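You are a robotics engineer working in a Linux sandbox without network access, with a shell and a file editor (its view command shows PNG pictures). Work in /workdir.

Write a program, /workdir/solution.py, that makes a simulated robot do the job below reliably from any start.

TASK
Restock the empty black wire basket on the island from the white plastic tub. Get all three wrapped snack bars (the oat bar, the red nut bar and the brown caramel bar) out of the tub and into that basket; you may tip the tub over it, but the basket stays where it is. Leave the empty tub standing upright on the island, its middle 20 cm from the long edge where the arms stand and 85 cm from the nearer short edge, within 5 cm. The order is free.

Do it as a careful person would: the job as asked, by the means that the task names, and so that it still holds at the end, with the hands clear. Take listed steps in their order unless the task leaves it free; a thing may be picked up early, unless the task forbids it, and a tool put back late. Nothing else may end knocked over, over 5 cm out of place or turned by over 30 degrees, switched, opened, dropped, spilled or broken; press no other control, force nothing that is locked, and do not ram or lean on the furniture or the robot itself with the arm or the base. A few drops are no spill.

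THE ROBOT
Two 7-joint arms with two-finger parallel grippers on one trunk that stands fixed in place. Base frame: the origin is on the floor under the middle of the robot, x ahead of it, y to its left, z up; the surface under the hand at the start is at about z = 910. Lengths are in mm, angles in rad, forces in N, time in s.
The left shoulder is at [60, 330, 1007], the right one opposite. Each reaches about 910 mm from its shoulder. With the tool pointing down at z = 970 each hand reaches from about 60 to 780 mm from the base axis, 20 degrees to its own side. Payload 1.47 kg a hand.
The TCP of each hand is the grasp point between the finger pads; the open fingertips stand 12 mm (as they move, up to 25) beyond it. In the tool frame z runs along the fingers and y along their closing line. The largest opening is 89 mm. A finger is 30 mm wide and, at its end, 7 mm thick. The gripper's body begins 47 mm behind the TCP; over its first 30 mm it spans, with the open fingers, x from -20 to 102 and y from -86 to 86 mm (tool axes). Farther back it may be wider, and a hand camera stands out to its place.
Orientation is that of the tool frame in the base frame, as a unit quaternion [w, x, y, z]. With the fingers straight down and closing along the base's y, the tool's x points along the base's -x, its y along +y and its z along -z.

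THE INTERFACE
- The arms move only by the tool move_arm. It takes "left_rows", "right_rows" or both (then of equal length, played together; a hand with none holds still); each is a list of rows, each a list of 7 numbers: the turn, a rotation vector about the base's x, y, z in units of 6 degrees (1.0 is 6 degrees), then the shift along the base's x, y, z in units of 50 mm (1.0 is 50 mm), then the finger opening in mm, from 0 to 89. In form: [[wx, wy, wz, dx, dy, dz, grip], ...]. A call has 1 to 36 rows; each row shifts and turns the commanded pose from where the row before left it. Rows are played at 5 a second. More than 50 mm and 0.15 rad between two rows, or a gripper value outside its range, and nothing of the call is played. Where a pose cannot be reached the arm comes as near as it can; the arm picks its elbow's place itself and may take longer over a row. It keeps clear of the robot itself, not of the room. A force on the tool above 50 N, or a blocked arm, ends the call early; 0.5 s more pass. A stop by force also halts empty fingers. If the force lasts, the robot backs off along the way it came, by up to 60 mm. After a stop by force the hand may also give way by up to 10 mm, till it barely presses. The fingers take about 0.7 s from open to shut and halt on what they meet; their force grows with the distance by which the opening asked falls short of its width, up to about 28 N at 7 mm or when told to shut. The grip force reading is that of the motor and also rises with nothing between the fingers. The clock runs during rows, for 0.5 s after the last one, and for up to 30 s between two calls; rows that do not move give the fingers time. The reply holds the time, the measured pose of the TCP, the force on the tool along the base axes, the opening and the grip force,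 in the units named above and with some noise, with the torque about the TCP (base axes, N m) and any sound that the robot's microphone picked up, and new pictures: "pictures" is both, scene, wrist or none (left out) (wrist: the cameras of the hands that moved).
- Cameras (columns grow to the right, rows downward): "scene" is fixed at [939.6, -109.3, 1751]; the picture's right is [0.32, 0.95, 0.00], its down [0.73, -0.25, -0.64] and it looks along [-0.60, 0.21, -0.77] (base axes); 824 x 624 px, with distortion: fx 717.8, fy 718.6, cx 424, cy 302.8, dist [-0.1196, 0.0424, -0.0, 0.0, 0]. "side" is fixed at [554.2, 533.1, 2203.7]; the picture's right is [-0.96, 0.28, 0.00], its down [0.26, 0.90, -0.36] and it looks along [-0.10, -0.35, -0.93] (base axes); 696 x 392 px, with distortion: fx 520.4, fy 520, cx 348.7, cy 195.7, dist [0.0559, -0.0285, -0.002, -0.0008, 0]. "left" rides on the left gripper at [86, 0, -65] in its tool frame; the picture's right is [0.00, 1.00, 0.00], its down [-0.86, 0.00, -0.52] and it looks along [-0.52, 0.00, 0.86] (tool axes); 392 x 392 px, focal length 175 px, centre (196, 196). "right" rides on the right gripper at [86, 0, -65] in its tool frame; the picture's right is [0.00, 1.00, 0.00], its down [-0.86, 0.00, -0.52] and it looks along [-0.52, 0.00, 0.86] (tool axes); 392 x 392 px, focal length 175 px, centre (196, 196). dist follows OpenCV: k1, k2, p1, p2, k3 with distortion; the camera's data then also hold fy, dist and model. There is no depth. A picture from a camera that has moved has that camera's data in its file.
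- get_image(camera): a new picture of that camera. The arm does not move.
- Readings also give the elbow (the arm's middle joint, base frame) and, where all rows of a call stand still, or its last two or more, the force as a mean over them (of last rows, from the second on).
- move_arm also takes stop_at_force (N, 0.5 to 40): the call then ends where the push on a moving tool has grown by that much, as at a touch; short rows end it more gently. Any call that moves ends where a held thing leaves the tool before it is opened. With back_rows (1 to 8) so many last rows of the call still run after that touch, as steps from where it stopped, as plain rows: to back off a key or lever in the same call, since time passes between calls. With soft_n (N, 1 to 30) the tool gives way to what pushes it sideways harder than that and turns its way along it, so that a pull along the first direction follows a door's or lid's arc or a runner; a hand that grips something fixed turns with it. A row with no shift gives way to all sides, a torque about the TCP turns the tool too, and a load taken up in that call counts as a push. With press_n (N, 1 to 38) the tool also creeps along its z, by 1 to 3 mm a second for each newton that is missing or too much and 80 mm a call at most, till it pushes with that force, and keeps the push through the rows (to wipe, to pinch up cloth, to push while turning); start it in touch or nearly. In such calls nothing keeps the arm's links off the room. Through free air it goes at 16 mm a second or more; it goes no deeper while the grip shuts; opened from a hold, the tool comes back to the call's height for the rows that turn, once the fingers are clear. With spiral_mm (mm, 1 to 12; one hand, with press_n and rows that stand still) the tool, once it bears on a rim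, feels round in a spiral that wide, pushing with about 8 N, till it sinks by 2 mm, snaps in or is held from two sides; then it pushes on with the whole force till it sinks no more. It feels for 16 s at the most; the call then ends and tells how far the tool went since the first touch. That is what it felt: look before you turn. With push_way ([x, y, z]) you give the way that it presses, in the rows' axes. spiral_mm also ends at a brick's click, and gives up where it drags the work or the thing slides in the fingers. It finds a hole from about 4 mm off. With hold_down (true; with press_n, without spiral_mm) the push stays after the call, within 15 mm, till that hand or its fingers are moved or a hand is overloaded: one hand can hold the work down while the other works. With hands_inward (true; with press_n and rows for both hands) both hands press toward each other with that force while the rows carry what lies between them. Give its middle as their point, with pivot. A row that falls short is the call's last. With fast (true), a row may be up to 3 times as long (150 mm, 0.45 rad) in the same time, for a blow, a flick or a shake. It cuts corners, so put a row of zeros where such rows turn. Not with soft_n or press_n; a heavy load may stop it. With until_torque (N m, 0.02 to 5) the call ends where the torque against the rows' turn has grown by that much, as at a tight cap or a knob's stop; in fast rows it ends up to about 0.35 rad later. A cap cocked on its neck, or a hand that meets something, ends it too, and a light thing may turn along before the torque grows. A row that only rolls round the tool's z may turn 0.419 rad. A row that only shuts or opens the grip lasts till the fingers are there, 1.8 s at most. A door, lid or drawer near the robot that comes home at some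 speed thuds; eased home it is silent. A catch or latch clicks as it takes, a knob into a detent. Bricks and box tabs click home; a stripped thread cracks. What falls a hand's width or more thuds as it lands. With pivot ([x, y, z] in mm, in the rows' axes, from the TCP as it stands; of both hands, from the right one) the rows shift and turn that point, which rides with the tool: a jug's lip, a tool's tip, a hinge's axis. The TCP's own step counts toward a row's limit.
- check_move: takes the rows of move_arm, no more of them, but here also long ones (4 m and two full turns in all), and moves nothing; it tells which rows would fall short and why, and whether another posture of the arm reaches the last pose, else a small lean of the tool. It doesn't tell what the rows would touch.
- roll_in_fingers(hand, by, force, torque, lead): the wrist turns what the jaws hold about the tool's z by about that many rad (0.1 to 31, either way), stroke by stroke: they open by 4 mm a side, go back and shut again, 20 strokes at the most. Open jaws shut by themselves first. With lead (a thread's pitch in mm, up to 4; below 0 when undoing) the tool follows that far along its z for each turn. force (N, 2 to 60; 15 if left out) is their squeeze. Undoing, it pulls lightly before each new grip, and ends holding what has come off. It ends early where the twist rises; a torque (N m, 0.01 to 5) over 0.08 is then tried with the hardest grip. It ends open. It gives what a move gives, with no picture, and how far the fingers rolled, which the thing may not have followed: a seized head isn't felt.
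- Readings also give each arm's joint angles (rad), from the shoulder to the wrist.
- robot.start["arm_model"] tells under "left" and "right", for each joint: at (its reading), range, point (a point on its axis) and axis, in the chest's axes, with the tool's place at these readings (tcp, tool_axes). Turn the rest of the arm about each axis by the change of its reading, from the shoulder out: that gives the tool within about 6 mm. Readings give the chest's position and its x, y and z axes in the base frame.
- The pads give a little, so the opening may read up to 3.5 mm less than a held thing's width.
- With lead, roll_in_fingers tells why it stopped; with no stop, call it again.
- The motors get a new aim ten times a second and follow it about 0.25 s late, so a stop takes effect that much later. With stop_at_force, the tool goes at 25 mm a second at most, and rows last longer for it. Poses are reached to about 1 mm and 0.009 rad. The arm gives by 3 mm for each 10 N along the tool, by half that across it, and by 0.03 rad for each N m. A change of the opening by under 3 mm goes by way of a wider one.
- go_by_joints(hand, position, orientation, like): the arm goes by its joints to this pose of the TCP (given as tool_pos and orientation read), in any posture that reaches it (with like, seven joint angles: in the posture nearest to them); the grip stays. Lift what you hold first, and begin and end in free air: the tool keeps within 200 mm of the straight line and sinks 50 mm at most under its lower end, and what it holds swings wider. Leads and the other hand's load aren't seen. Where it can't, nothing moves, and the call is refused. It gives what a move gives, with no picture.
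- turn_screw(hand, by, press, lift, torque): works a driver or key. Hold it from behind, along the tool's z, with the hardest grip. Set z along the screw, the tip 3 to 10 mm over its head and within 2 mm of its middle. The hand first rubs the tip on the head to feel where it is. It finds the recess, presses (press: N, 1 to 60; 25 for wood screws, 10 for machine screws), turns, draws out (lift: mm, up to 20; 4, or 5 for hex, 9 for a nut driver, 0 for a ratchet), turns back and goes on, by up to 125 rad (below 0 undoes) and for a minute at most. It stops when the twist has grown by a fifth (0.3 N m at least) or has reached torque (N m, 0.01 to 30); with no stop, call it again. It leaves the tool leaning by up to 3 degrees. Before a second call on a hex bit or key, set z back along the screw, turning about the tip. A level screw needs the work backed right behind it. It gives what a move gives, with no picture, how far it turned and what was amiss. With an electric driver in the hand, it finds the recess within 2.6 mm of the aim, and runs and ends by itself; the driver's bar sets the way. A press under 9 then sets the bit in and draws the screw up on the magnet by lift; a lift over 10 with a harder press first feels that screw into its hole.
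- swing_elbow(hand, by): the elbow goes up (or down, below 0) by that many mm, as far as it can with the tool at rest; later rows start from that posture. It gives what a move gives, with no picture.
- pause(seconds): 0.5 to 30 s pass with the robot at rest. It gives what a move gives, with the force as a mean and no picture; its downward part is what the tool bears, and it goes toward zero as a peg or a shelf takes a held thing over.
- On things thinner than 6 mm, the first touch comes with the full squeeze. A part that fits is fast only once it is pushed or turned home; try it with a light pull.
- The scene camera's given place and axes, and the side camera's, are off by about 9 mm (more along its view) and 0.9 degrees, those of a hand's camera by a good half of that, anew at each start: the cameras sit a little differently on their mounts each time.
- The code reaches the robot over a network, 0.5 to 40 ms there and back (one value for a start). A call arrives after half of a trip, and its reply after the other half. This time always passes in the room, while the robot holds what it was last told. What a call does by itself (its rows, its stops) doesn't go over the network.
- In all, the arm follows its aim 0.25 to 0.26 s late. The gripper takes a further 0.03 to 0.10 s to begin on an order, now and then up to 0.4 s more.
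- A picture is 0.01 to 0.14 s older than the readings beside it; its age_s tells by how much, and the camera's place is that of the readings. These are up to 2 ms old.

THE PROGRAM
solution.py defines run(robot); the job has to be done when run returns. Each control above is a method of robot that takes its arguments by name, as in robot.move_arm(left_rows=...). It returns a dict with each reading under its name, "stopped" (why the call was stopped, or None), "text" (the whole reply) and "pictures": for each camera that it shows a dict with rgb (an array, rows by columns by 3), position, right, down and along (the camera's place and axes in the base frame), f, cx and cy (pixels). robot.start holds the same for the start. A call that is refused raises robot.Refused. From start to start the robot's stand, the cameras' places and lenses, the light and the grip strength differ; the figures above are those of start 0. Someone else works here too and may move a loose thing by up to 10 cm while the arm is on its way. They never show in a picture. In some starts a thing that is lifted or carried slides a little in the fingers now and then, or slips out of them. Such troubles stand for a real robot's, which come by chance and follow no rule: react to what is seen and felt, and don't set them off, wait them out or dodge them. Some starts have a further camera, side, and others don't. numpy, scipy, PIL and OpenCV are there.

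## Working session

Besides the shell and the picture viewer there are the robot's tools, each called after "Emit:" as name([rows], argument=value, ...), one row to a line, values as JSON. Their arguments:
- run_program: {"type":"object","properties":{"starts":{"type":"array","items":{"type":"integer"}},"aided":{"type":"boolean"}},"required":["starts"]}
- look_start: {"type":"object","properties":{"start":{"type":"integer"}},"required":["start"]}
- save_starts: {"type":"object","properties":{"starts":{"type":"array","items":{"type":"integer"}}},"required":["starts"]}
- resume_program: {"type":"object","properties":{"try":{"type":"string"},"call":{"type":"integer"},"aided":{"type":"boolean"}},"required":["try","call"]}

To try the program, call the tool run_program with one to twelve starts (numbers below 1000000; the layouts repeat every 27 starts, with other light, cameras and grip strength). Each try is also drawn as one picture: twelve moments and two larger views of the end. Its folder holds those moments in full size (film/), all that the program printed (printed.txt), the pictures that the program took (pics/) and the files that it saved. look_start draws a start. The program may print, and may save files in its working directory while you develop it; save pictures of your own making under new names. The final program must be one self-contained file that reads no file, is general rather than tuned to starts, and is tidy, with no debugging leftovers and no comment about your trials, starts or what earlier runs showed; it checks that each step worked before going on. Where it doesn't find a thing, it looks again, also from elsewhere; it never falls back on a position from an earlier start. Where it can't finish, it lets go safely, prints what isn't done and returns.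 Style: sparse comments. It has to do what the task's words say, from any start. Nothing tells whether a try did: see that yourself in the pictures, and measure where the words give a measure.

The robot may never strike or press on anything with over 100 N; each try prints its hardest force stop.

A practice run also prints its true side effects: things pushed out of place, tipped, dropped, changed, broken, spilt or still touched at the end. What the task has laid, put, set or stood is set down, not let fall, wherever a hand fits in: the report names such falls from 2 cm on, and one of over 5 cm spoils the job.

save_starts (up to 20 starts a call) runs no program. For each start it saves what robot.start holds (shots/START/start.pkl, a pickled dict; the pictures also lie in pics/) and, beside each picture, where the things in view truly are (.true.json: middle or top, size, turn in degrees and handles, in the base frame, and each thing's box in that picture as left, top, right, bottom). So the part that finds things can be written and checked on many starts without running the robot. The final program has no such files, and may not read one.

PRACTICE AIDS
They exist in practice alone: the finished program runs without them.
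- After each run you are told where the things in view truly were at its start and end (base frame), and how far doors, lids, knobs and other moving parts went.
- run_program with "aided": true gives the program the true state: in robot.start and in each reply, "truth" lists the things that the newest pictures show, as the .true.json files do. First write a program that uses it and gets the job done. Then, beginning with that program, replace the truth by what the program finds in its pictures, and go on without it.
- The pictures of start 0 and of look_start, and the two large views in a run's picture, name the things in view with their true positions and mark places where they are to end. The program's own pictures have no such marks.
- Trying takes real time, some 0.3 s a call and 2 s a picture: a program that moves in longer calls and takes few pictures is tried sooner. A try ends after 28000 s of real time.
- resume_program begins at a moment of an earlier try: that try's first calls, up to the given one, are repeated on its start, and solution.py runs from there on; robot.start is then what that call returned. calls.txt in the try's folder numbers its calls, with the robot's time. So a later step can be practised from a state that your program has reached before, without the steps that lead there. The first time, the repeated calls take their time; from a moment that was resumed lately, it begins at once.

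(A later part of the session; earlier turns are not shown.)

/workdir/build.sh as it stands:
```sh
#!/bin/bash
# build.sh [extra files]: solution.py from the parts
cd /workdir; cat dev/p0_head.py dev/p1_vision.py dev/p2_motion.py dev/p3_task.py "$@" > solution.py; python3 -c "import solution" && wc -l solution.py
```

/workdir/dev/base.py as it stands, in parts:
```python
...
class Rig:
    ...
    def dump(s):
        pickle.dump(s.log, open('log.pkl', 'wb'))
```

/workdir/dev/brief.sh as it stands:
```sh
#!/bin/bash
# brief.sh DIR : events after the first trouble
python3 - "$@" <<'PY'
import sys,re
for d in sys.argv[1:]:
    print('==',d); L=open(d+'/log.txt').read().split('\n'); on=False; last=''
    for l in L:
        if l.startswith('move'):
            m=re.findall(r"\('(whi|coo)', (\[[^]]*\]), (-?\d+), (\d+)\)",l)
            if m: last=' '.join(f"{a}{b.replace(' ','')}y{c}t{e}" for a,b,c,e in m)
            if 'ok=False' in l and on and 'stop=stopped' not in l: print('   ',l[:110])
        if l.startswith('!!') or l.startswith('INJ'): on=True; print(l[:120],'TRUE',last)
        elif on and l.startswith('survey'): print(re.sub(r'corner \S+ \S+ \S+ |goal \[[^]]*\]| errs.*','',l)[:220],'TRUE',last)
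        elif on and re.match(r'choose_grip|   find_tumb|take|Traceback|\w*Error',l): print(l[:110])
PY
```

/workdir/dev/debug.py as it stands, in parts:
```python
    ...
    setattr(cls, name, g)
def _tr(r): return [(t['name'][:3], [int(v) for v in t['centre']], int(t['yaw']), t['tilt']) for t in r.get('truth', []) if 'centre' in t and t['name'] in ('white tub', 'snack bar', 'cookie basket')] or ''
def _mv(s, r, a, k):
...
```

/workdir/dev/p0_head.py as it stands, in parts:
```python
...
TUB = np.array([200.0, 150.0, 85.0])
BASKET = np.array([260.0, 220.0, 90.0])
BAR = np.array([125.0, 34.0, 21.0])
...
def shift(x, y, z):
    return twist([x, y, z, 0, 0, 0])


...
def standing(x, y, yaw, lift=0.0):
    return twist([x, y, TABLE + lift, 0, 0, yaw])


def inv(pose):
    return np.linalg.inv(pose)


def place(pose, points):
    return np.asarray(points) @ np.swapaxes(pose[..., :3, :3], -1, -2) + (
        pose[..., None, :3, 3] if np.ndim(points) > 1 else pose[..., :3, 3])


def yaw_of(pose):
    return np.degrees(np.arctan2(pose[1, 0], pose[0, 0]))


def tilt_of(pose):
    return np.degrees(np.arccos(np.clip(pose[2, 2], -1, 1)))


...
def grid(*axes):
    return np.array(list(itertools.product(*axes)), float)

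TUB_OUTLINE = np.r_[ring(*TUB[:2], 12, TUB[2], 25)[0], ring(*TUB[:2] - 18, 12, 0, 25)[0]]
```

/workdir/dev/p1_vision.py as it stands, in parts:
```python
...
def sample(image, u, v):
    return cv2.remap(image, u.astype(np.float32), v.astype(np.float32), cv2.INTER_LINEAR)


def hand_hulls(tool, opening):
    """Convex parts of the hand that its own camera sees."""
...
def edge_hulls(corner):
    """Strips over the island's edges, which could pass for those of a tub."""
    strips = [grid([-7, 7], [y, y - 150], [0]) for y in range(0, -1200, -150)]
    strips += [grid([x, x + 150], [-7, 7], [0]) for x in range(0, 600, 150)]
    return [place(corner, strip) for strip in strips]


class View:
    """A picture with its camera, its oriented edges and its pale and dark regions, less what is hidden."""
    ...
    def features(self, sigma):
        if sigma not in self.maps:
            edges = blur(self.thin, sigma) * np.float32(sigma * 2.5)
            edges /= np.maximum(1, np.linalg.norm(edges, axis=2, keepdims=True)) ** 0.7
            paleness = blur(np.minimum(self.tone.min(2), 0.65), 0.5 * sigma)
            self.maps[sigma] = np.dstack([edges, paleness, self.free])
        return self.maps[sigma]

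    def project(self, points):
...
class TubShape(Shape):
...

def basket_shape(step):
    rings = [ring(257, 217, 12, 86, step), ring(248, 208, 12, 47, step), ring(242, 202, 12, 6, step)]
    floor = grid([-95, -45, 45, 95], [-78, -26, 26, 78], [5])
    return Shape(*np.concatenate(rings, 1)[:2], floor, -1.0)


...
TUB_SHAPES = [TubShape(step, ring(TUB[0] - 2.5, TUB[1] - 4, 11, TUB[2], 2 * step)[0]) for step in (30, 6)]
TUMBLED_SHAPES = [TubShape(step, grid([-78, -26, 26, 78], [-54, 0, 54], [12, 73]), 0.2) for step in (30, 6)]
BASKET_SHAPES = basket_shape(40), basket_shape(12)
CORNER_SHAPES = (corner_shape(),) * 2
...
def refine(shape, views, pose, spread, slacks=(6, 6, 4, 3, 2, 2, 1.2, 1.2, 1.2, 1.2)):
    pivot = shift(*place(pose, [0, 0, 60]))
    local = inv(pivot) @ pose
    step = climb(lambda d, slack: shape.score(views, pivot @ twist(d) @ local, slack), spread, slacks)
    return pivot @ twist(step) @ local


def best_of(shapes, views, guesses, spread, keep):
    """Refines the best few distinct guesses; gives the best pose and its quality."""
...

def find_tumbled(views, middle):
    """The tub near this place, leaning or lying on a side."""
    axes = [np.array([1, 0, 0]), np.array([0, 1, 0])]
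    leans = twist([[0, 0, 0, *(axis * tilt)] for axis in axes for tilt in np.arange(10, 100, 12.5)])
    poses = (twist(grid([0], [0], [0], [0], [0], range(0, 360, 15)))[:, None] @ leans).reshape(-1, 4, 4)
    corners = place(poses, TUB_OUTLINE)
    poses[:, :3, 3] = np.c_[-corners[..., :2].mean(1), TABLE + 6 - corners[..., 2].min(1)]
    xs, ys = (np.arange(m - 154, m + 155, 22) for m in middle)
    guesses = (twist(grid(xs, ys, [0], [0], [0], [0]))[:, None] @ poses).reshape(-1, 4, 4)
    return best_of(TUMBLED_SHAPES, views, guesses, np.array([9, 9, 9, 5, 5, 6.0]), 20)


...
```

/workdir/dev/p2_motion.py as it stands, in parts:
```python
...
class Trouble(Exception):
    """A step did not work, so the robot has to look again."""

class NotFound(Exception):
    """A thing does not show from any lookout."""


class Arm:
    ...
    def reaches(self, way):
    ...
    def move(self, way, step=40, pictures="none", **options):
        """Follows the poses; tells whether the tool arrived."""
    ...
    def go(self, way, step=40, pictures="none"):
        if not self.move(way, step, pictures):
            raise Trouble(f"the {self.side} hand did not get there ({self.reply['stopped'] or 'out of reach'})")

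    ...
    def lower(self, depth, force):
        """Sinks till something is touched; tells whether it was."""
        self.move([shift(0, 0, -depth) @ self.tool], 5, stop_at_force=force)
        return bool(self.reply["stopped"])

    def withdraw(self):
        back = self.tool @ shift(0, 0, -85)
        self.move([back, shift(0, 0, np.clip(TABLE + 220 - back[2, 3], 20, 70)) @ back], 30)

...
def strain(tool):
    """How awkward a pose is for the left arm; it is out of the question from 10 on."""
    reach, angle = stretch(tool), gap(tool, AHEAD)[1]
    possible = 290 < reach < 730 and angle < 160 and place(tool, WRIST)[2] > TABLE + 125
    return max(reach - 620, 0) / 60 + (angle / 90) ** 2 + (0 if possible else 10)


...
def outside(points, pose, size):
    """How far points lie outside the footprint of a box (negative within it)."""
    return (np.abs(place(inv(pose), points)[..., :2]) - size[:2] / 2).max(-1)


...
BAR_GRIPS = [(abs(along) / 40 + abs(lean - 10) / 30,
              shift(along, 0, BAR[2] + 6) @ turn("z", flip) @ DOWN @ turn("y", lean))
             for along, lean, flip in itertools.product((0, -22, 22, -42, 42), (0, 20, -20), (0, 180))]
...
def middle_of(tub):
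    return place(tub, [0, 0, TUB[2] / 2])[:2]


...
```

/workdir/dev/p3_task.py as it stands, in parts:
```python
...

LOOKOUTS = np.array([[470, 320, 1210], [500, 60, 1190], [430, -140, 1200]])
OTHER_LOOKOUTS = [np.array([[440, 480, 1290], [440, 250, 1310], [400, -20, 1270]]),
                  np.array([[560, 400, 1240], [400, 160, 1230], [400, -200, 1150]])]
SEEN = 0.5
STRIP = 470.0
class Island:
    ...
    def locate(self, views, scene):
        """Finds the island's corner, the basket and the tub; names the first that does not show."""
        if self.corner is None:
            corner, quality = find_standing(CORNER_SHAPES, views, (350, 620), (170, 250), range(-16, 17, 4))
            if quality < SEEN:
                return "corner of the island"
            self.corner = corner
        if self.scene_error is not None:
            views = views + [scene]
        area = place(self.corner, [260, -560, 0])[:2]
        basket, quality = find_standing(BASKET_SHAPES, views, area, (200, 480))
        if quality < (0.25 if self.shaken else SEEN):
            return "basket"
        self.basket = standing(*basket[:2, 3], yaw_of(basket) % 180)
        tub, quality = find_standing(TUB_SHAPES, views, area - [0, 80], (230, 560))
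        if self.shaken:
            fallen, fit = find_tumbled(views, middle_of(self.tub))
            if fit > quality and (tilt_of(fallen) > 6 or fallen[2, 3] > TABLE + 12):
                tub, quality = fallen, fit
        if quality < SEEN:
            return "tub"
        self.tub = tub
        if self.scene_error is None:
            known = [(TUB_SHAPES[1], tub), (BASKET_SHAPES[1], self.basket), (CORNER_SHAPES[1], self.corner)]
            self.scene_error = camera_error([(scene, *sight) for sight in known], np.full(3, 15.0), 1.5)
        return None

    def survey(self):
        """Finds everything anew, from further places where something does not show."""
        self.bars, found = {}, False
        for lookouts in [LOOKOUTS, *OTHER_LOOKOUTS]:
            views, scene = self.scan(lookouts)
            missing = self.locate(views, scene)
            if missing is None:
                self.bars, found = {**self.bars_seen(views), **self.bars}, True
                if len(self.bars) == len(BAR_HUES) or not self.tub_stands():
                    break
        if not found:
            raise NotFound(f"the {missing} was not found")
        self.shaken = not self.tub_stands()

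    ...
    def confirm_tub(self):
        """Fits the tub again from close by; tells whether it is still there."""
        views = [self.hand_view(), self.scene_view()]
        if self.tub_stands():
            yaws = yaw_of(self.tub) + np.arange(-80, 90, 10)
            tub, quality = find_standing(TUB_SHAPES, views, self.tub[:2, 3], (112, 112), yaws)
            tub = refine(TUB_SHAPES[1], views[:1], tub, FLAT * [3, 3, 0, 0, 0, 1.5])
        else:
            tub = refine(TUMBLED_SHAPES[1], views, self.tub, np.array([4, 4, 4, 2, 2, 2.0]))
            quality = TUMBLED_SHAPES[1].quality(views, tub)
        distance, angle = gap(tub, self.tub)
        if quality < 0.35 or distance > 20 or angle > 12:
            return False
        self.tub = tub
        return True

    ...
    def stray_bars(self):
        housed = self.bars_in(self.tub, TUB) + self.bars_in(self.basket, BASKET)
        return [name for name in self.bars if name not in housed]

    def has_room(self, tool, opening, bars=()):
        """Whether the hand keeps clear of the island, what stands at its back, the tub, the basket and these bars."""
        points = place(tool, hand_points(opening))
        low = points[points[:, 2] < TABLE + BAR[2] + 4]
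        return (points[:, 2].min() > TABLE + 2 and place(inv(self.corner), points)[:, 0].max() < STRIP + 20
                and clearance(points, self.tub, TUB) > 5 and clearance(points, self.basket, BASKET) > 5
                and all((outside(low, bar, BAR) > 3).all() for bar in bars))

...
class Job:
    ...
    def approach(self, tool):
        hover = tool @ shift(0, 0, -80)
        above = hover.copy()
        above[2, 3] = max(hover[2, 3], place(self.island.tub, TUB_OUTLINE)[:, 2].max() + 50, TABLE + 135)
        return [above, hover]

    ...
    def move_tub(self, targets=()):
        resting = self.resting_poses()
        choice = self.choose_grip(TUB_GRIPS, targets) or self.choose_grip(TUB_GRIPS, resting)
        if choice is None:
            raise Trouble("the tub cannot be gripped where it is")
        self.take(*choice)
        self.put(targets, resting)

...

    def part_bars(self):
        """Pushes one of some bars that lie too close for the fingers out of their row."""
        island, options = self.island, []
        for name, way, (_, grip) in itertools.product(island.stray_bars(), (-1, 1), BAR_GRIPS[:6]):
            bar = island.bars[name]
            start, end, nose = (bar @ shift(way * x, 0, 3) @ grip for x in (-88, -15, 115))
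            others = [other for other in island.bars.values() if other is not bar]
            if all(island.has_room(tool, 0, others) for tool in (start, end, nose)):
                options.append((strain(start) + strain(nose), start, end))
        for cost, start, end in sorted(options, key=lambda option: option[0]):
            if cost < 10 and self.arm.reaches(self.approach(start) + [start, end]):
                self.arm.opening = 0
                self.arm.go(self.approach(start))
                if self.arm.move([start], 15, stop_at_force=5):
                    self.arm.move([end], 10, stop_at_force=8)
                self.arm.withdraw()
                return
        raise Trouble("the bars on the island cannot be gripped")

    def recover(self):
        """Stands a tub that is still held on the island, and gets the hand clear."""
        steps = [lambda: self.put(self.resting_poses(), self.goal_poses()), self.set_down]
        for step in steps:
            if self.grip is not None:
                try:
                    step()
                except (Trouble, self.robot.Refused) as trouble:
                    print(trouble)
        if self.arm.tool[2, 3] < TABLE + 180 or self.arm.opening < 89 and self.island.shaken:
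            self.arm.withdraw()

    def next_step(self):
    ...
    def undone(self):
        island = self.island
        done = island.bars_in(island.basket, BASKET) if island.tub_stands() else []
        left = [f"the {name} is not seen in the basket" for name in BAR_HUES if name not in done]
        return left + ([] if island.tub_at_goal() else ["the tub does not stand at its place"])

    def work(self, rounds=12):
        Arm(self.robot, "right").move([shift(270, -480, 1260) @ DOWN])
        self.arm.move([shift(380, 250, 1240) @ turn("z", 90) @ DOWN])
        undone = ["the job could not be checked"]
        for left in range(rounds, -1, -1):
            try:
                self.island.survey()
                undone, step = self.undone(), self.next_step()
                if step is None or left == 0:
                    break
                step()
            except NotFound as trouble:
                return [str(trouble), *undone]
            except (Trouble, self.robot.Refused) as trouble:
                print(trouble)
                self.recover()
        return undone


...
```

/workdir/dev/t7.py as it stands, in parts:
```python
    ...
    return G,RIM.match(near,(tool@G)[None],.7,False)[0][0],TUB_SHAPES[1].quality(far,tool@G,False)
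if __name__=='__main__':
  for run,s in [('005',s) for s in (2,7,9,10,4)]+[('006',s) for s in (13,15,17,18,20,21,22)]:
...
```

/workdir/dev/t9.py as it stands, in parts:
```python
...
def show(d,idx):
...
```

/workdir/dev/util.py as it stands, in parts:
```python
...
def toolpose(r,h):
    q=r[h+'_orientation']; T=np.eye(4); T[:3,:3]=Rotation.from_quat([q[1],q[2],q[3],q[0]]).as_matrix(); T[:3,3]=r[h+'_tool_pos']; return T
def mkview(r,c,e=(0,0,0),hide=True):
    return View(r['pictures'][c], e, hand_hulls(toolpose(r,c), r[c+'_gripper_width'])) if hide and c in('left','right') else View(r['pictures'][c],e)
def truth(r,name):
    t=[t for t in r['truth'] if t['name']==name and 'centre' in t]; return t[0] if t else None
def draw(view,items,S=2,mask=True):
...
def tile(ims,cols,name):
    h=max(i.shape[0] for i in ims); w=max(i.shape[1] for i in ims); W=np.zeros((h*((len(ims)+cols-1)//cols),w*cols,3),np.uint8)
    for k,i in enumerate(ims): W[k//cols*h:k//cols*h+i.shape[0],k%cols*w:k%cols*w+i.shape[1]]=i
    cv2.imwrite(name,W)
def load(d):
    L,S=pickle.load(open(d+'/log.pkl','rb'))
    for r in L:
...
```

```bash
cd /workdir; cat > dev/t14.py <<'EOF'
exec(open('/workdir/dev/util.py').read())
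d=sys.argv[1]; n=int(sys.argv[2])
L,S=load(d)
locs=[s for s in S if s[0]=='locate']
ims=[]
for name,i,st in locs[n:n+int(sys.argv[3])]:
    views=[mkview(r,'left',st['hand_error']) for r in L[i-2:i+1]]+[mkview([r for r in L[i-2:i+1] if 'scene' in r['pictures']][0],'scene',st['scene_error'])]
    a=[draw(v,[(TUB_SHAPES[1],st['tub'])],S=1,mask=False) for v in views]; a[3]=a[3][200:592,300:692]
    ims+=a
tile(ims,4,sys.argv[4])
EOF
python3 dev/t14.py runs/013_start54 1 1 /tmp/a.png; python3 dev/t14.py runs/013_start55 1 3 /tmp/b.png; python3 -c "
import cv2,numpy as np
cv2.imwrite('/tmp/c.png',np.vstack([cv2.imread('/tmp/a.png'),cv2.imread('/tmp/b.png')]))"; grep -n "find_\|locate" runs/013_start55/log.txt | tail -12
```

```text
8:   find_standing (596,-32,910 y89 t0) q=0.90
9:locate None tub (596,-32,910 y89 t0) cpu3.7
14:   find_standing (599,-32,910 y89 t0) q=0.84
22:   find_standing (599,245,910 y90 t0) q=0.85
26:   find_standing (607,239,910 y89 t0) q=0.73
30:   find_standing (598,244,910 y89 t0) q=0.68
46:   find_standing (598,241,910 y90 t0) q=0.22
47:locate basket tub (579,221,1032 y90 t85) cpu1.7
51:   find_standing (597,247,910 y89 t0) q=0.12
52:locate basket tub (579,221,1032 y90 t85) cpu1.5
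56:   find_standing (597,247,910 y89 t0) q=0.15
57:locate basket tub (579,221,1032 y90 t85) cpu1.3
```

View /tmp/c.png

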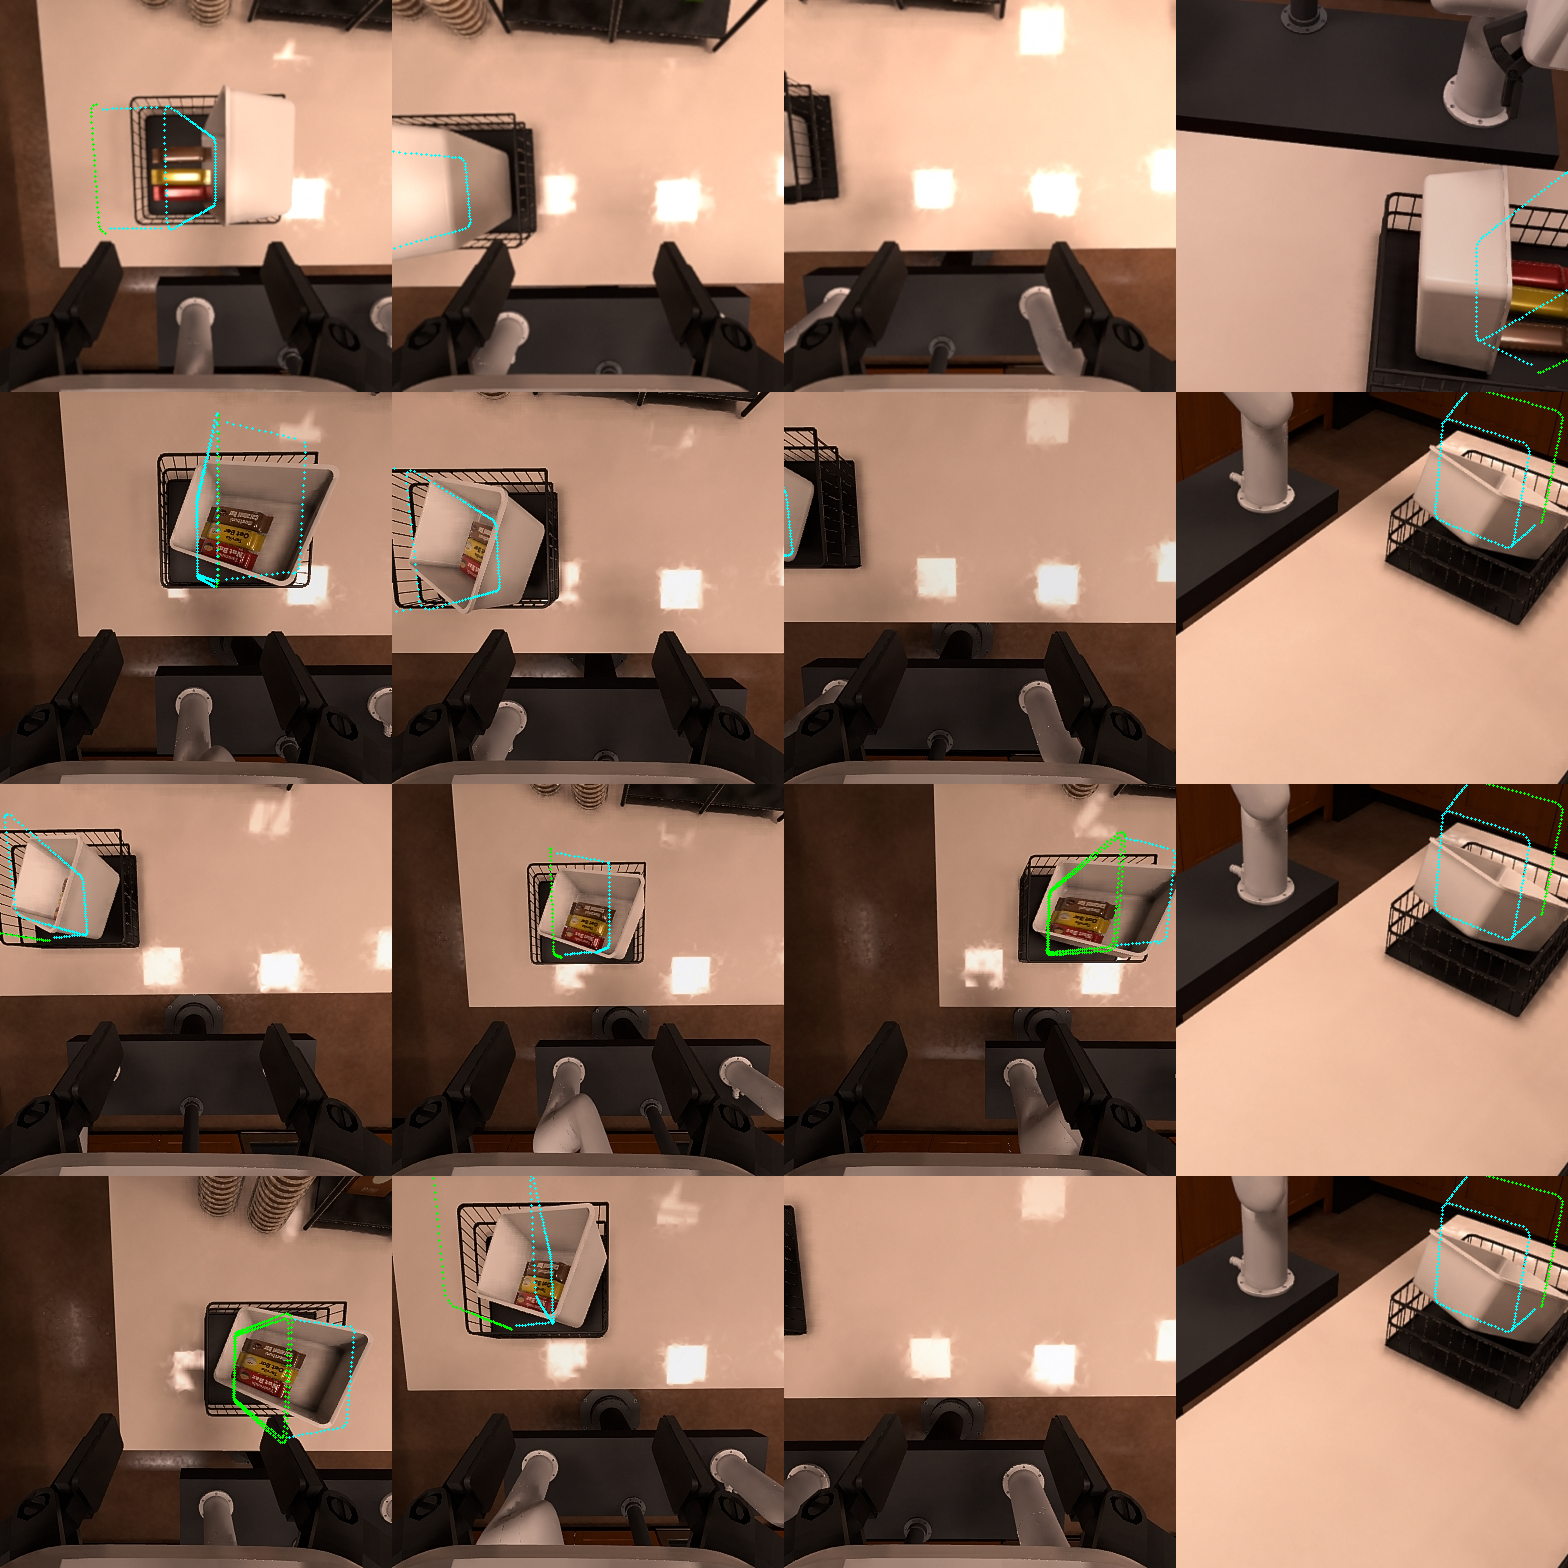

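```bash
cd /workdir; cp -r dev dev_bak_014; python3 - <<'EOF'
import re
p='dev/p1_vision.py'; s=open(p).read()
s=s.replace('''def basket_shape(step):''','''class TumbledShape(TubShape):
    """A tub that may lie in the basket; it has to hide just those spots of the dark floor that look pale."""

    def __init__(self, step, basket):
        super().__init__(step, grid([-78, -26, 26, 78], [-54, 0, 54], [12, 73]), 0.2)
        self.floor = place(basket, grid(range(-105, 106, 35), range(-80, 81, 40), [5]))

    def score(self, views, poses, slack):
        total, back = super().score(views, poses, slack), inv(poses).astype(np.float32)
        faces = TUB_OUTLINE.min(0) + 4, TUB_OUTLINE.max(0) - 4
        for view in views:
            seen = sample(view.features(2), *view.project(self.floor[None])[:2])[0]
            pale = np.clip(2.2 * (seen[:, 2] / 0.3 - 1), -1, 1) * seen[:, 3]
            eye = place(back, view.eye[None])
            steps = np.array([(face - eye) / (place(back, self.floor) - eye + 1e-6) for face in faces])
            hidden = steps.min(0).max(2) < steps.max(0).min(2)
            total += 0.6 * (hidden * pale).mean(1)
        return total


def basket_shape(step):''')
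s=s.replace('''TUMBLED_SHAPES = [TubShape(step, grid([-78, -26, 26, 78], [-54, 0, 54], [12, 73]), 0.2) for step in (30, 6)]
''','')
s=s.replace('def find_tumbled(views, middle):','def find_tumbled(views, middle, basket):')
s=s.replace('''    return best_of(TUMBLED_SHAPES, views, guesses, np.array([9, 9, 9, 5, 5, 6.0]), 20)''','''    shapes = TumbledShape(30, basket), TumbledShape(6, basket)
    return best_of(shapes, views, guesses, np.array([9, 9, 9, 5, 5, 6.0]), 20)''')
open(p,'w').write(s)
EOF
cat > dev/t13.py <<'EOF'
exec(open('/workdir/dev/util.py').read())
from multiprocessing import Pool
def cases(pats,most=2):
    for d in sorted(sum([glob.glob(p) for p in pats],[])):
        try: L,S=load(d)
        except Exception: continue
        prev=None; n=0; B=None
        for k,(name,i,st) in enumerate(S):
            if name=='locate':
                tr=[truth(r,'white tub') for r in L[i-2:i+1]]; tr=[t for t in tr if t]
                if tr and (tr[0]['tilt']>5 or abs(tr[0]['centre'][2]-952)>3) and prev is not None and n<most and any('scene' in r['pictures'] for r in L[i-2:i+1]):
                    n+=1; yield d,L[i-2:i+1],st,tr[0],prev,B
            if name=='convey': prev=st['tub']; B=st['basket']; n=0
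def views_of(L,st):
    hid=edge_hulls(st['corner'])
    vs=[View(r['pictures']['left'],st['hand_error'],hand_hulls(toolpose(r,'left'),89)+hid) for r in L if 'left' in r['pictures']]
    return vs+[View([r for r in L if 'scene' in r['pictures']][0]['pictures']['scene'],st['scene_error'],hid)]
def one(c):
    d,L,st,tr,prev,B=c; cv2.setNumThreads(1)
    vs=views_of(L,st); t0=time.process_time()
    p,q=find_tumbled(vs,middle_of(prev),B)
    a=[draw(v,[(TUB_SHAPES[1],p)],S=1,mask=False) for v in vs]; a[-1]=cv2.resize(a[-1][100:,200:724],(392,392))
    return f"{d[-11:]} true {tr['centre']} t{tr['tilt']} err {np.linalg.norm(place(p,[0,0,42.5])-tr['centre']).round()} dt {round(tilt_of(p)-tr['tilt'])} q {q:.2f} cpu {time.process_time()-t0:.0f}",a
if __name__=='__main__':
    C=list(cases(sys.argv[1:]))
    with Pool(4) as P: R=P.map(one,C)
    for r in R: print(r[0])
    pickle.dump(R,open('/tmp/R.pkl','wb'))
EOF
nproc; OMP_NUM_THREADS=1 python3 dev/t13.py 'runs/011*' 'runs/012*' 'runs/013*'
```

```text
2
011_start43 true [573.0, 189.0, 1005.0] t37 err 8.0 dt 0 q 0.73 cpu 7
011_start44 true [606.0, 236.0, 1005.0] t38 err 9.0 dt 0 q 0.80 cpu 7
012_start46 true [603.0, 89.0, 996.0] t34 err 4.0 dt -1 q 0.84 cpu 7
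012_start49 true [598.0, 263.0, 1011.0] t85 err 8.0 dt 3 q 0.62 cpu 7
012_start49 true [598.0, 263.0, 1011.0] t85 err 8.0 dt 3 q 0.60 cpu 7
012_start51 true [612.0, 230.0, 1009.0] t40 err 2.0 dt -1 q 0.82 cpu 7
012_start53 true [601.0, 78.0, 994.0] t31 err 2.0 dt -1 q 0.79 cpu 7
013_start54 true [543.0, 255.0, 1011.0] t85 err 6.0 dt 0 q 0.71 cpu 7
013_start54 true [543.0, 255.0, 1011.0] t85 err 8.0 dt 0 q 0.47 cpu 7
013_start55 true [595.0, 238.0, 997.0] t29 err 7.0 dt 0 q 0.77 cpu 7
013_start55 true [595.0, 238.0, 997.0] t29 err 8.0 dt -1 q 0.54 cpu 7
```

```bash
cd /workdir; python3 - <<'EOF'
p='dev/p3_task.py'; s=open(p).read()
def rep(a,b):
    global s
    assert s.count(a)==1,(a,s.count(a)); s=s.replace(a,b)
rep('''LOOKOUTS = np.array([[470, 320, 1210], [500, 60, 1190], [430, -140, 1200]])
OTHER_LOOKOUTS = [np.array([[440, 480, 1290], [440, 250, 1310], [400, -20, 1270]]),
                  np.array([[560, 400, 1240], [400, 160, 1230], [400, -200, 1150]])]
''','''LOOKOUTS = np.array([[[470, 320, 1210], [500, 60, 1190], [430, -140, 1200]],
                     [[440, 480, 1290], [440, 250, 1310], [400, -20, 1270]],
                     [[560, 400, 1240], [400, 160, 1230], [400, -200, 1150]]])
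''')
rep('''        if quality < (0.25 if self.shaken else SEEN):
            return "basket"
        self.basket = standing(*basket[:2, 3], yaw_of(basket) % 180)
''','''        if quality >= SEEN:
            self.basket = standing(*basket[:2, 3], yaw_of(basket) % 180)
        elif not self.shaken:
            return "basket"
''')
rep('''            fallen, fit = find_tumbled(views, middle_of(self.tub))
''','''            fallen, fit = find_tumbled(views, middle_of(self.tub), self.basket)
''')
rep('''    def survey(self):
        """Finds everything anew, from further places where something does not show."""
        self.bars, found = {}, False
        for lookouts in [LOOKOUTS, *OTHER_LOOKOUTS]:
''','''    def survey(self, first):
        """Finds everything anew, from further places where something does not show."""
        self.bars, found = {}, False
        for lookouts in np.roll(LOOKOUTS, -first, 0):
''')
rep('''            tub = refine(TUMBLED_SHAPES[1], views, self.tub, np.array([4, 4, 4, 2, 2, 2.0]))
            quality = TUMBLED_SHAPES[1].quality(views, tub)
''','''            shape = TumbledShape(6, self.basket)
            tub = refine(shape, views, self.tub, np.array([4, 4, 4, 2, 2, 2.0]))
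            quality = shape.quality(views, tub)
''')
rep('''raise Trouble("the tub cannot be gripped where it is")''','''raise Stuck("the tub cannot be gripped where it is")''')
a=s.index('    def part_bars(self):'); b=s.index('    def recover(self):')
s=s[:a]+'''    def part_bars(self):
        """Drags a bar with the fingertips to where the fingers can get round it."""
        arm, island, options = self.arm, self.island, []
        pulls = [(0, -45), (0, 45), (-90, 0), (90, 0)]
        for name, pull, (_, grip) in itertools.product(island.stray_bars(), pulls, BAR_GRIPS[:2]):
            bar = island.bars[name]
            moved, others = bar @ shift(*pull, 0), [other for other in island.bars.values() if other is not bar]
            start, end = (shift(0, 0, BAR[2]) @ pose @ grip for pose in (bar, moved))
            outline = place(moved, grid([-62, 0, 62], [-17, 17], [0]))
            near = [(island.basket, BASKET), (island.tub, TUB), *((other, BAR) for other in others)]
            room = min(outside(outline, *thing).min() for thing in near)
            if place(inv(island.corner), outline)[:, 0].min() > 30 and room > -3 and island.has_room(start, 0):
                options.append((max(strain(start), strain(end)) - min(room, 30) / 10, start, end))
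        for _, start, end in sorted(options, key=lambda option: option[0]):
            if strain(start) < 10 and arm.reaches(self.approach(start) + [start, end]):
                arm.opening = 0
                arm.go(self.approach(start) + [shift(0, 0, 20) @ start])
                if arm.lower(30, 3):
                    arm.move([end @ inv(start) @ arm.tool], 8, press_n=5)
                arm.withdraw()
                return
        raise Stuck("the bars on the island cannot be gripped")

'''+s[b:]
rep('''is not seen in the basket''','''is not known to be in the basket''')
rep('''        undone = ["the job could not be checked"]
        for left in range(rounds, -1, -1):
            try:
                self.island.survey()
                undone, step = self.undone(), self.next_step()
                if step is None or left == 0:
                    break
                step()
            except NotFound as trouble:
                return [str(trouble), *undone]
            except (Trouble, self.robot.Refused) as trouble:
                print(trouble)
                self.recover()
''','''        undone, stuck = ["the job could not be checked"], 0
        for left in range(rounds, -1, -1):
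            try:
                self.island.survey(stuck)
                undone, step = self.undone(), self.next_step()
                if step is None or left == 0:
                    break
                step()
                stuck = 0
            except NotFound as trouble:
                return [str(trouble), *undone]
            except (Trouble, self.robot.Refused) as trouble:
                print(trouble)
                self.recover()
                stuck += isinstance(trouble, Stuck)
                if stuck == len(LOOKOUTS):
                    break
''')
open(p,'w').write(s)
p='dev/p2_motion.py'; s=open(p).read()
rep('''class NotFound(Exception):''','''class Stuck(Trouble):
    """What was seen leaves no way to go on."""


class NotFound(Exception):''')
open(p,'w').write(s)
EOF
cat > /tmp/plan.py <<'EOF'
_PLAN = {60: ('leg',7), 61: ('leg',6), 62: ('spill',-40,-270,4), 63: ('leg',8), 64: ('stand',-30,-420,100), 65: ('leg',6.5)}
EOF
./build.sh dev/debug.py dev/inject.py /tmp/plan.py
```

```text
1156 solution.py
```

Emit:
run_program(starts=[60,61,62,63,64,65], aided=true)

```text
start 60: the program ran to its end; ended at 149 s after 55 calls; force stops 0; side effects: none; picture: runs/015_start60/film.png
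truly, at the start (base frame, mm): snack bar middle [536.0, -4.0, 924.0], turned 92.0 degrees; cookie basket top [550.0, 300.0, 915.0], turned 90.0 degrees; snack bar middle [568.0, 45.0, 924.0], turned 92.0 degrees; snack bar middle [501.0, 20.0, 924.0], turned 90.0 degrees; white tub middle [549.0, 20.0, 952.0], turned 90.0 degrees; cookie basket middle [550.0, 300.0, 955.0], turned 90.0 degrees
truly, at the end (base frame, mm): snack bar middle [532.0, 354.0, 925.0], turned -85.0 degrees; cookie basket top [550.0, 300.0, 915.0], turned 90.0 degrees; snack bar middle [583.0, 353.0, 925.0], turned -76.0 degrees; snack bar middle [494.0, 352.0, 925.0], turned -82.0 degrees; white tub middle [525.0, -207.0, 952.0], turned 90.0 degrees; island snack end top [510.0, -800.0, 910.0], turned 90.0 degrees; cookie basket middle [550.0, 300.0, 955.0], turned 90.0 degrees; wrapped cup sleeve middle [880.0, 290.0, 1187.0], turned 90.0 degrees
the tub slipped out of the fingers
The bars are in the basket and the tub stands at its place.

start 61: the program ran to its end; ended at 214 s after 57 calls; force stops 0; side effects: sachet box was dropped, not set down; picture: runs/015_start61/film.png
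truly, at the start (base frame, mm): snack bar middle [586.0, -55.0, 924.0], turned 92.0 degrees; cookie basket top [600.0, 250.0, 915.0], turned 90.0 degrees; snack bar middle [618.0, -5.0, 924.0], turned 92.0 degrees; snack bar middle [551.0, -30.0, 924.0], turned 90.0 degrees; white tub middle [599.0, -30.0, 952.0], turned 90.0 degrees; cookie basket middle [600.0, 250.0, 955.0], turned 90.0 degrees
truly, at the end (base frame, mm): snack bar middle [583.0, 266.0, 929.0], turned 89.0 degrees; cookie basket top [607.0, 266.0, 915.0], turned 87.0 degrees; snack bar middle [619.0, 264.0, 929.0], turned 88.0 degrees; snack bar middle [547.0, 260.0, 929.0], turned 87.0 degrees; white tub middle [594.0, 242.0, 957.0], turned 87.0 degrees; island snack end top [560.0, -850.0, 910.0], turned 90.0 degrees
the tub slipped out of the fingers
the fingers did not shut on the tub's wall
the fingers did not shut on the tub's wall
the fingers did not shut on the tub's wall
the tub cannot be gripped where it is
the tub cannot be gripped where it is
the tub cannot be gripped where it is
Not done: the red nut bar is not known to be in the basket; the brown caramel bar is not known to be in the basket; the oat bar is not known to be in the basket; the tub does not stand at its place

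start 62: the program ran to its end; ended at 216 s after 77 calls; force stops 0; side effects: none; picture: runs/015_start62/film.png
truly, at the start (base frame, mm): snack bar middle [586.0, -5.0, 924.0], turned 92.0 degrees; cookie basket top [600.0, 300.0, 915.0], turned 90.0 degrees; snack bar middle [618.0, 45.0, 924.0], turned 92.0 degrees; snack bar middle [551.0, 20.0, 924.0], turned 90.0 degrees; white tub middle [599.0, 20.0, 952.0], turned 90.0 degrees; island snack end top [560.0, -800.0, 910.0], turned 90.0 degrees; cookie basket middle [600.0, 300.0, 955.0], turned 90.0 degrees
truly, at the end (base frame, mm): snack bar middle [599.0, 300.0, 966.0], turned 0.0 degrees; cookie basket top [600.0, 300.0, 915.0], turned 90.0 degrees; snack bar middle [602.0, 300.0, 945.0], turned 0.0 degrees; snack bar middle [602.0, 300.0, 925.0], turned 1.0 degrees; white tub middle [571.0, -204.0, 952.0], turned 16.0 degrees; island snack end top [560.0, -800.0, 910.0], turned 90.0 degrees
injected spill
The bars are in the basket and the tub stands at its place.

start 63: the program ran to its end; ended at 114 s after 41 calls; force stops 0; side effects: none; picture: runs/015_start63/film.png
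truly, at the start (base frame, mm): snack bar middle [536.0, -5.0, 924.0], turned 92.0 degrees; cookie basket top [550.0, 300.0, 915.0], turned 90.0 degrees; snack bar middle [568.0, 45.0, 924.0], turned 92.0 degrees; snack bar middle [501.0, 20.0, 924.0], turned 90.0 degrees; white tub middle [549.0, 20.0, 952.0], turned 90.0 degrees; island snack end top [510.0, -800.0, 910.0], turned 90.0 degrees; cookie basket middle [550.0, 300.0, 955.0], turned 90.0 degrees
truly, at the end (base frame, mm): snack bar middle [539.0, 339.0, 925.0], turned -91.0 degrees; cookie basket top [550.0, 299.0, 915.0], turned 90.0 degrees; snack bar middle [574.0, 339.0, 925.0], turned -92.0 degrees; snack bar middle [497.0, 344.0, 925.0], turned -91.0 degrees; white tub middle [522.0, -204.0, 952.0], turned 90.0 degrees; island snack end top [510.0, -800.0, 910.0], turned 90.0 degrees; cookie basket middle [550.0, 299.0, 955.0], turned 90.0 degrees; wrapped cup sleeve middle [880.0, 290.0, 1187.0], turned 90.0 degrees
the tub slipped out of the fingers
The bars are in the basket and the tub stands at its place.

start 64: the program ran to its end; ended at 116 s after 43 calls; force stops 0; side effects: none; picture: runs/015_start64/film.png
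truly, at the start (base frame, mm): snack bar middle [586.0, -54.0, 924.0], turned 92.0 degrees; cookie basket top [600.0, 250.0, 915.0], turned 90.0 degrees; snack bar middle [618.0, -5.0, 924.0], turned 92.0 degrees; snack bar middle [551.0, -30.0, 924.0], turned 90.0 degrees; white tub middle [599.0, -30.0, 952.0], turned 90.0 degrees; island snack end top [560.0, -850.0, 910.0], turned 90.0 degrees; cookie basket middle [600.0, 250.0, 955.0], turned 90.0 degrees
truly, at the end (base frame, mm): snack bar middle [580.0, 294.0, 925.0], turned -91.0 degrees; cookie basket top [600.0, 250.0, 915.0], turned 90.0 degrees; snack bar middle [621.0, 291.0, 925.0], turned -93.0 degrees; snack bar middle [546.0, 288.0, 925.0], turned -90.0 degrees; white tub middle [569.0, -258.0, 952.0], turned 15.0 degrees; island snack end top [560.0, -850.0, 910.0], turned 90.0 degrees; cookie basket middle [600.0, 250.0, 955.0], turned 90.0 degrees
no place for the tub is in reach
The bars are in the basket and the tub stands at its place.

start 65: the program ran to its end; ended at 88 s after 34 calls; force stops 0; side effects: none; picture: runs/015_start65/film.png
truly, at the start (base frame, mm): snack bar middle [586.0, -5.0, 924.0], turned 92.0 degrees; cookie basket top [600.0, 300.0, 915.0], turned 90.0 degrees; snack bar middle [618.0, 45.0, 924.0], turned 92.0 degrees; snack bar middle [551.0, 20.0, 924.0], turned 90.0 degrees; white tub middle [599.0, 20.0, 952.0], turned 90.0 degrees; island snack end top [560.0, -800.0, 910.0], turned 90.0 degrees
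truly, at the end (base frame, mm): snack bar middle [584.0, 341.0, 925.0], turned -85.0 degrees; cookie basket top [600.0, 300.0, 915.0], turned 90.0 degrees; snack bar middle [626.0, 338.0, 925.0], turned -90.0 degrees; snack bar middle [549.0, 342.0, 925.0], turned -84.0 degrees; white tub middle [568.0, -205.0, 952.0], turned 15.0 degrees; island snack end top [560.0, -800.0, 910.0], turned 90.0 degrees; cookie basket middle [600.0, 300.0, 955.0], turned 90.0 degrees
The bars are in the basket and the tub stands at its place.
```

```bash
cd /workdir; dev/brief.sh runs/015_start61 | head -40; dev/brief.sh runs/015_start62 | head -20; grep -n "reaches\|INJ" runs/015_start64/log.txt | head -12; grep -n "INJ\|convey" runs/015_start65/log.txt | head -12
```

```text
== runs/015_start61
INJECTED ('leg', 6) TRUE whi[594,233,957]y87t0 coo[600,250,955]y90t0
   find_tumbled (583,236,928 y90 t9) q=0.77
survey basket (599,248,910 y90 t0) tub (595,230,910 y87 t0)  bars ['red(546,257,910 y84 t0)', 'bro(616,247,910 y84 t0)', 'oat(584,252,910 y84 t0)'] TRUE whi[594,233,957]y87t0
choose_grip None cpu0.0
choose_grip (-96,0,58 y-90 t175) 50 cpu1.0
!! take Trouble("the fingers did not shut on the tub's wall") TRUE whi[593,236,957]y88t0 coo[606,260,955]y88t0
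   find_tumbled (586,248,924 y-89 t10) q=0.78
survey basket (599,248,910 y90 t0) tub (595,233,910 y87 t0)  bars ['red(544,249,910 y90 t0)', 'bro(616,254,910 y90 t0)', 'oat(581,254,910 y90 t0)'] TRUE whi[593,236,957]y88t0
choose_grip None cpu0.0
choose_grip (-96,0,58 y-90 t175) 50 cpu1.0
!! take Trouble("the fingers did not shut on the tub's wall") TRUE whi[594,239,957]y87t0 coo[606,263,955]y87t0
   find_tumbled (593,241,916 y-92 t4) q=0.86
survey basket (599,248,910 y90 t0) tub (595,236,910 y87 t0)  bars ['red(544,252,910 y90 t0)', 'bro(616,257,910 y90 t0)', 'oat(581,259,910 y90 t0)'] TRUE whi[594,239,957]y87t0
choose_grip None cpu0.0
choose_grip (-96,-33,58 y-92 t159) 50 cpu0.9
!! take Trouble("the fingers did not shut on the tub's wall") TRUE whi[594,242,957]y87t0 coo[607,266,955]y87t0
   find_tumbled (593,243,916 y-92 t4) q=0.76
survey basket (599,248,910 y90 t0) tub (591,239,910 y87 t0)  bars ['red(546,257,910 y90 t0)', 'bro(619,259,910 y90 t0)', 'oat(584,262,910 y90 t0)'] TRUE whi[594,242,957]y87t0
choose_grip None cpu0.0
choose_grip None cpu1.5
   find_tumbled (593,242,915 y87 t2) q=0.73
survey basket (599,248,910 y90 t0) tub (593,241,910 y87 t0)  bars ['red(546,254,910 y90 t0)', 'bro(616,259,910 y90 t0)', 'oat(581,262,910 y90 t0)'] TRUE whi[594,242,957]y87t0 coo[607,266,955]y87t0
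choose_grip None cpu0.0
choose_grip None cpu1.5
   find_tumbled (595,240,912 y-92 t0) q=0.68
survey basket (599,248,910 y90 t0) tub (591,241,910 y87 t0)  bars ['red(544,262,910 y90 t0)', 'bro(616,262,910 y90 t0)', 'oat(584,264,910 y90 t0)'] TRUE whi[594,242,957]y87t0
choose_grip None cpu0.0
choose_grip None cpu1.5
== runs/015_start62
INJECTED ('spill', -40, -270, 4) TRUE whi[563,-61,1038]y90t1
survey basket (602,299,910 y90 t0) tub (570,-201,910 y16 t0)  bars ['red(513,80,910 y102 t0)', 'bro(585,87,910 y108 t0)', 'oat(550,77,910 y102 t0)'] TRUE whi[571,-204,952]y16t0 coo[600,300,955]y90t0
survey basket (601,300,910 y90 t0) tub (570,-201,910 y16 t0)  bars ['red(475,75,910 y102 t0)', 'bro(585,87,910 y108 t0)', 'oat(550,75,910 y102 t0)'] TRUE whi[571,-204,952]y16t0
survey basket (601,300,910 y90 t0) tub (570,-201,910 y16 t0)  bars ['red(603,300,910 y-0 t0)', 'bro(585,87,910 y108 t0)', 'oat(550,75,910 y102 t0)'] TRUE whi[571,-204,952]y16t0
survey basket (601,301,910 y90 t0) tub (570,-201,910 y16 t0)  bars ['red(603,300,910 y-0 t0)', 'bro(588,85,910 y108 t0)', 'oat(508,67,910 y102 t0)'] TRUE whi[571,-204,952]y16t0
survey basket (602,299,910 y90 t0) tub (570,-201,910 y16 t0)  bars ['bro(613,300,910 y-0 t0)', 'oat(508,67,910 y102 t0)', 'red(601,282,910 y174 t0)'] TRUE whi[571,-204,952]y16t0
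survey basket (602,299,910 y90 t0) tub (570,-201,910 y16 t0)  bars ['oat(618,295,910 y6 t0)', 'red(601,285,910 y174 t0)', 'bro(611,305,910 y174 t0)'] TRUE whi[571,-204,952]y16t0
11:reaches True 4 end (597,-125,1006 y-2 t159) stretch 696 cpu0.0
19:reaches False 10 end (586,-265,1007 y8 t159) stretch 806 cpu0.0
20:reaches False 13 end (586,-265,1007 y8 t159) stretch 806 cpu0.0
21:reaches False 17 end (586,-265,1007 y8 t159) stretch 806 cpu0.0
22:reaches True 10 end (511,-123,1019 y-32 t159) stretch 699 cpu0.0
38:reaches True 4 end (512,-125,1011 y-31 t159) stretch 614 cpu0.0
46:reaches True 22 end (598,63,1118 y-2 t159) stretch 653 cpu0.0
75:reaches True 33 end (476,-282,1006 y-77 t159) stretch 691 cpu0.0
21:convey tub (602,17,944 y90 t2) slid [1. 1. 4.] 2deg cpu0.5
25:convey tub (597,63,1063 y90 t2) slid [0. 1. 1.] 1deg cpu0.6
29:convey tub (600,210,1060 y90 t1) slid [0. 1. 3.] 2deg cpu0.6
33:convey tub (596,204,1067 y89 t29) slid [ 0.  0. -2.] 1deg cpu0.7
35:convey tub (600,211,1033 y91 t58) slid [ 1. -1. -1.] 1deg cpu0.5
41:INJECTED ('leg', 6.5)
43:convey tub (599,224,1021 y91 t84) slid [ 0. -1. -2.] 2deg cpu0.6
45:convey tub (599,266,1055 y-90 t113) slid [-1.  1.  0.] 1deg cpu0.5
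47:convey tub (599,245,1146 y-91 t112) slid [-1.  1.  0.] 1deg cpu0.6
49:convey tub (604,209,1057 y89 t3) slid [0. 1. 5.] 3deg cpu0.6
52:convey tub (598,155,1059 y80 t0) slid [0. 1. 5.] 3deg cpu0.6
54:convey tub (584,-27,949 y47 t1) slid [1. 0. 5.] 4deg cpu0.6
```

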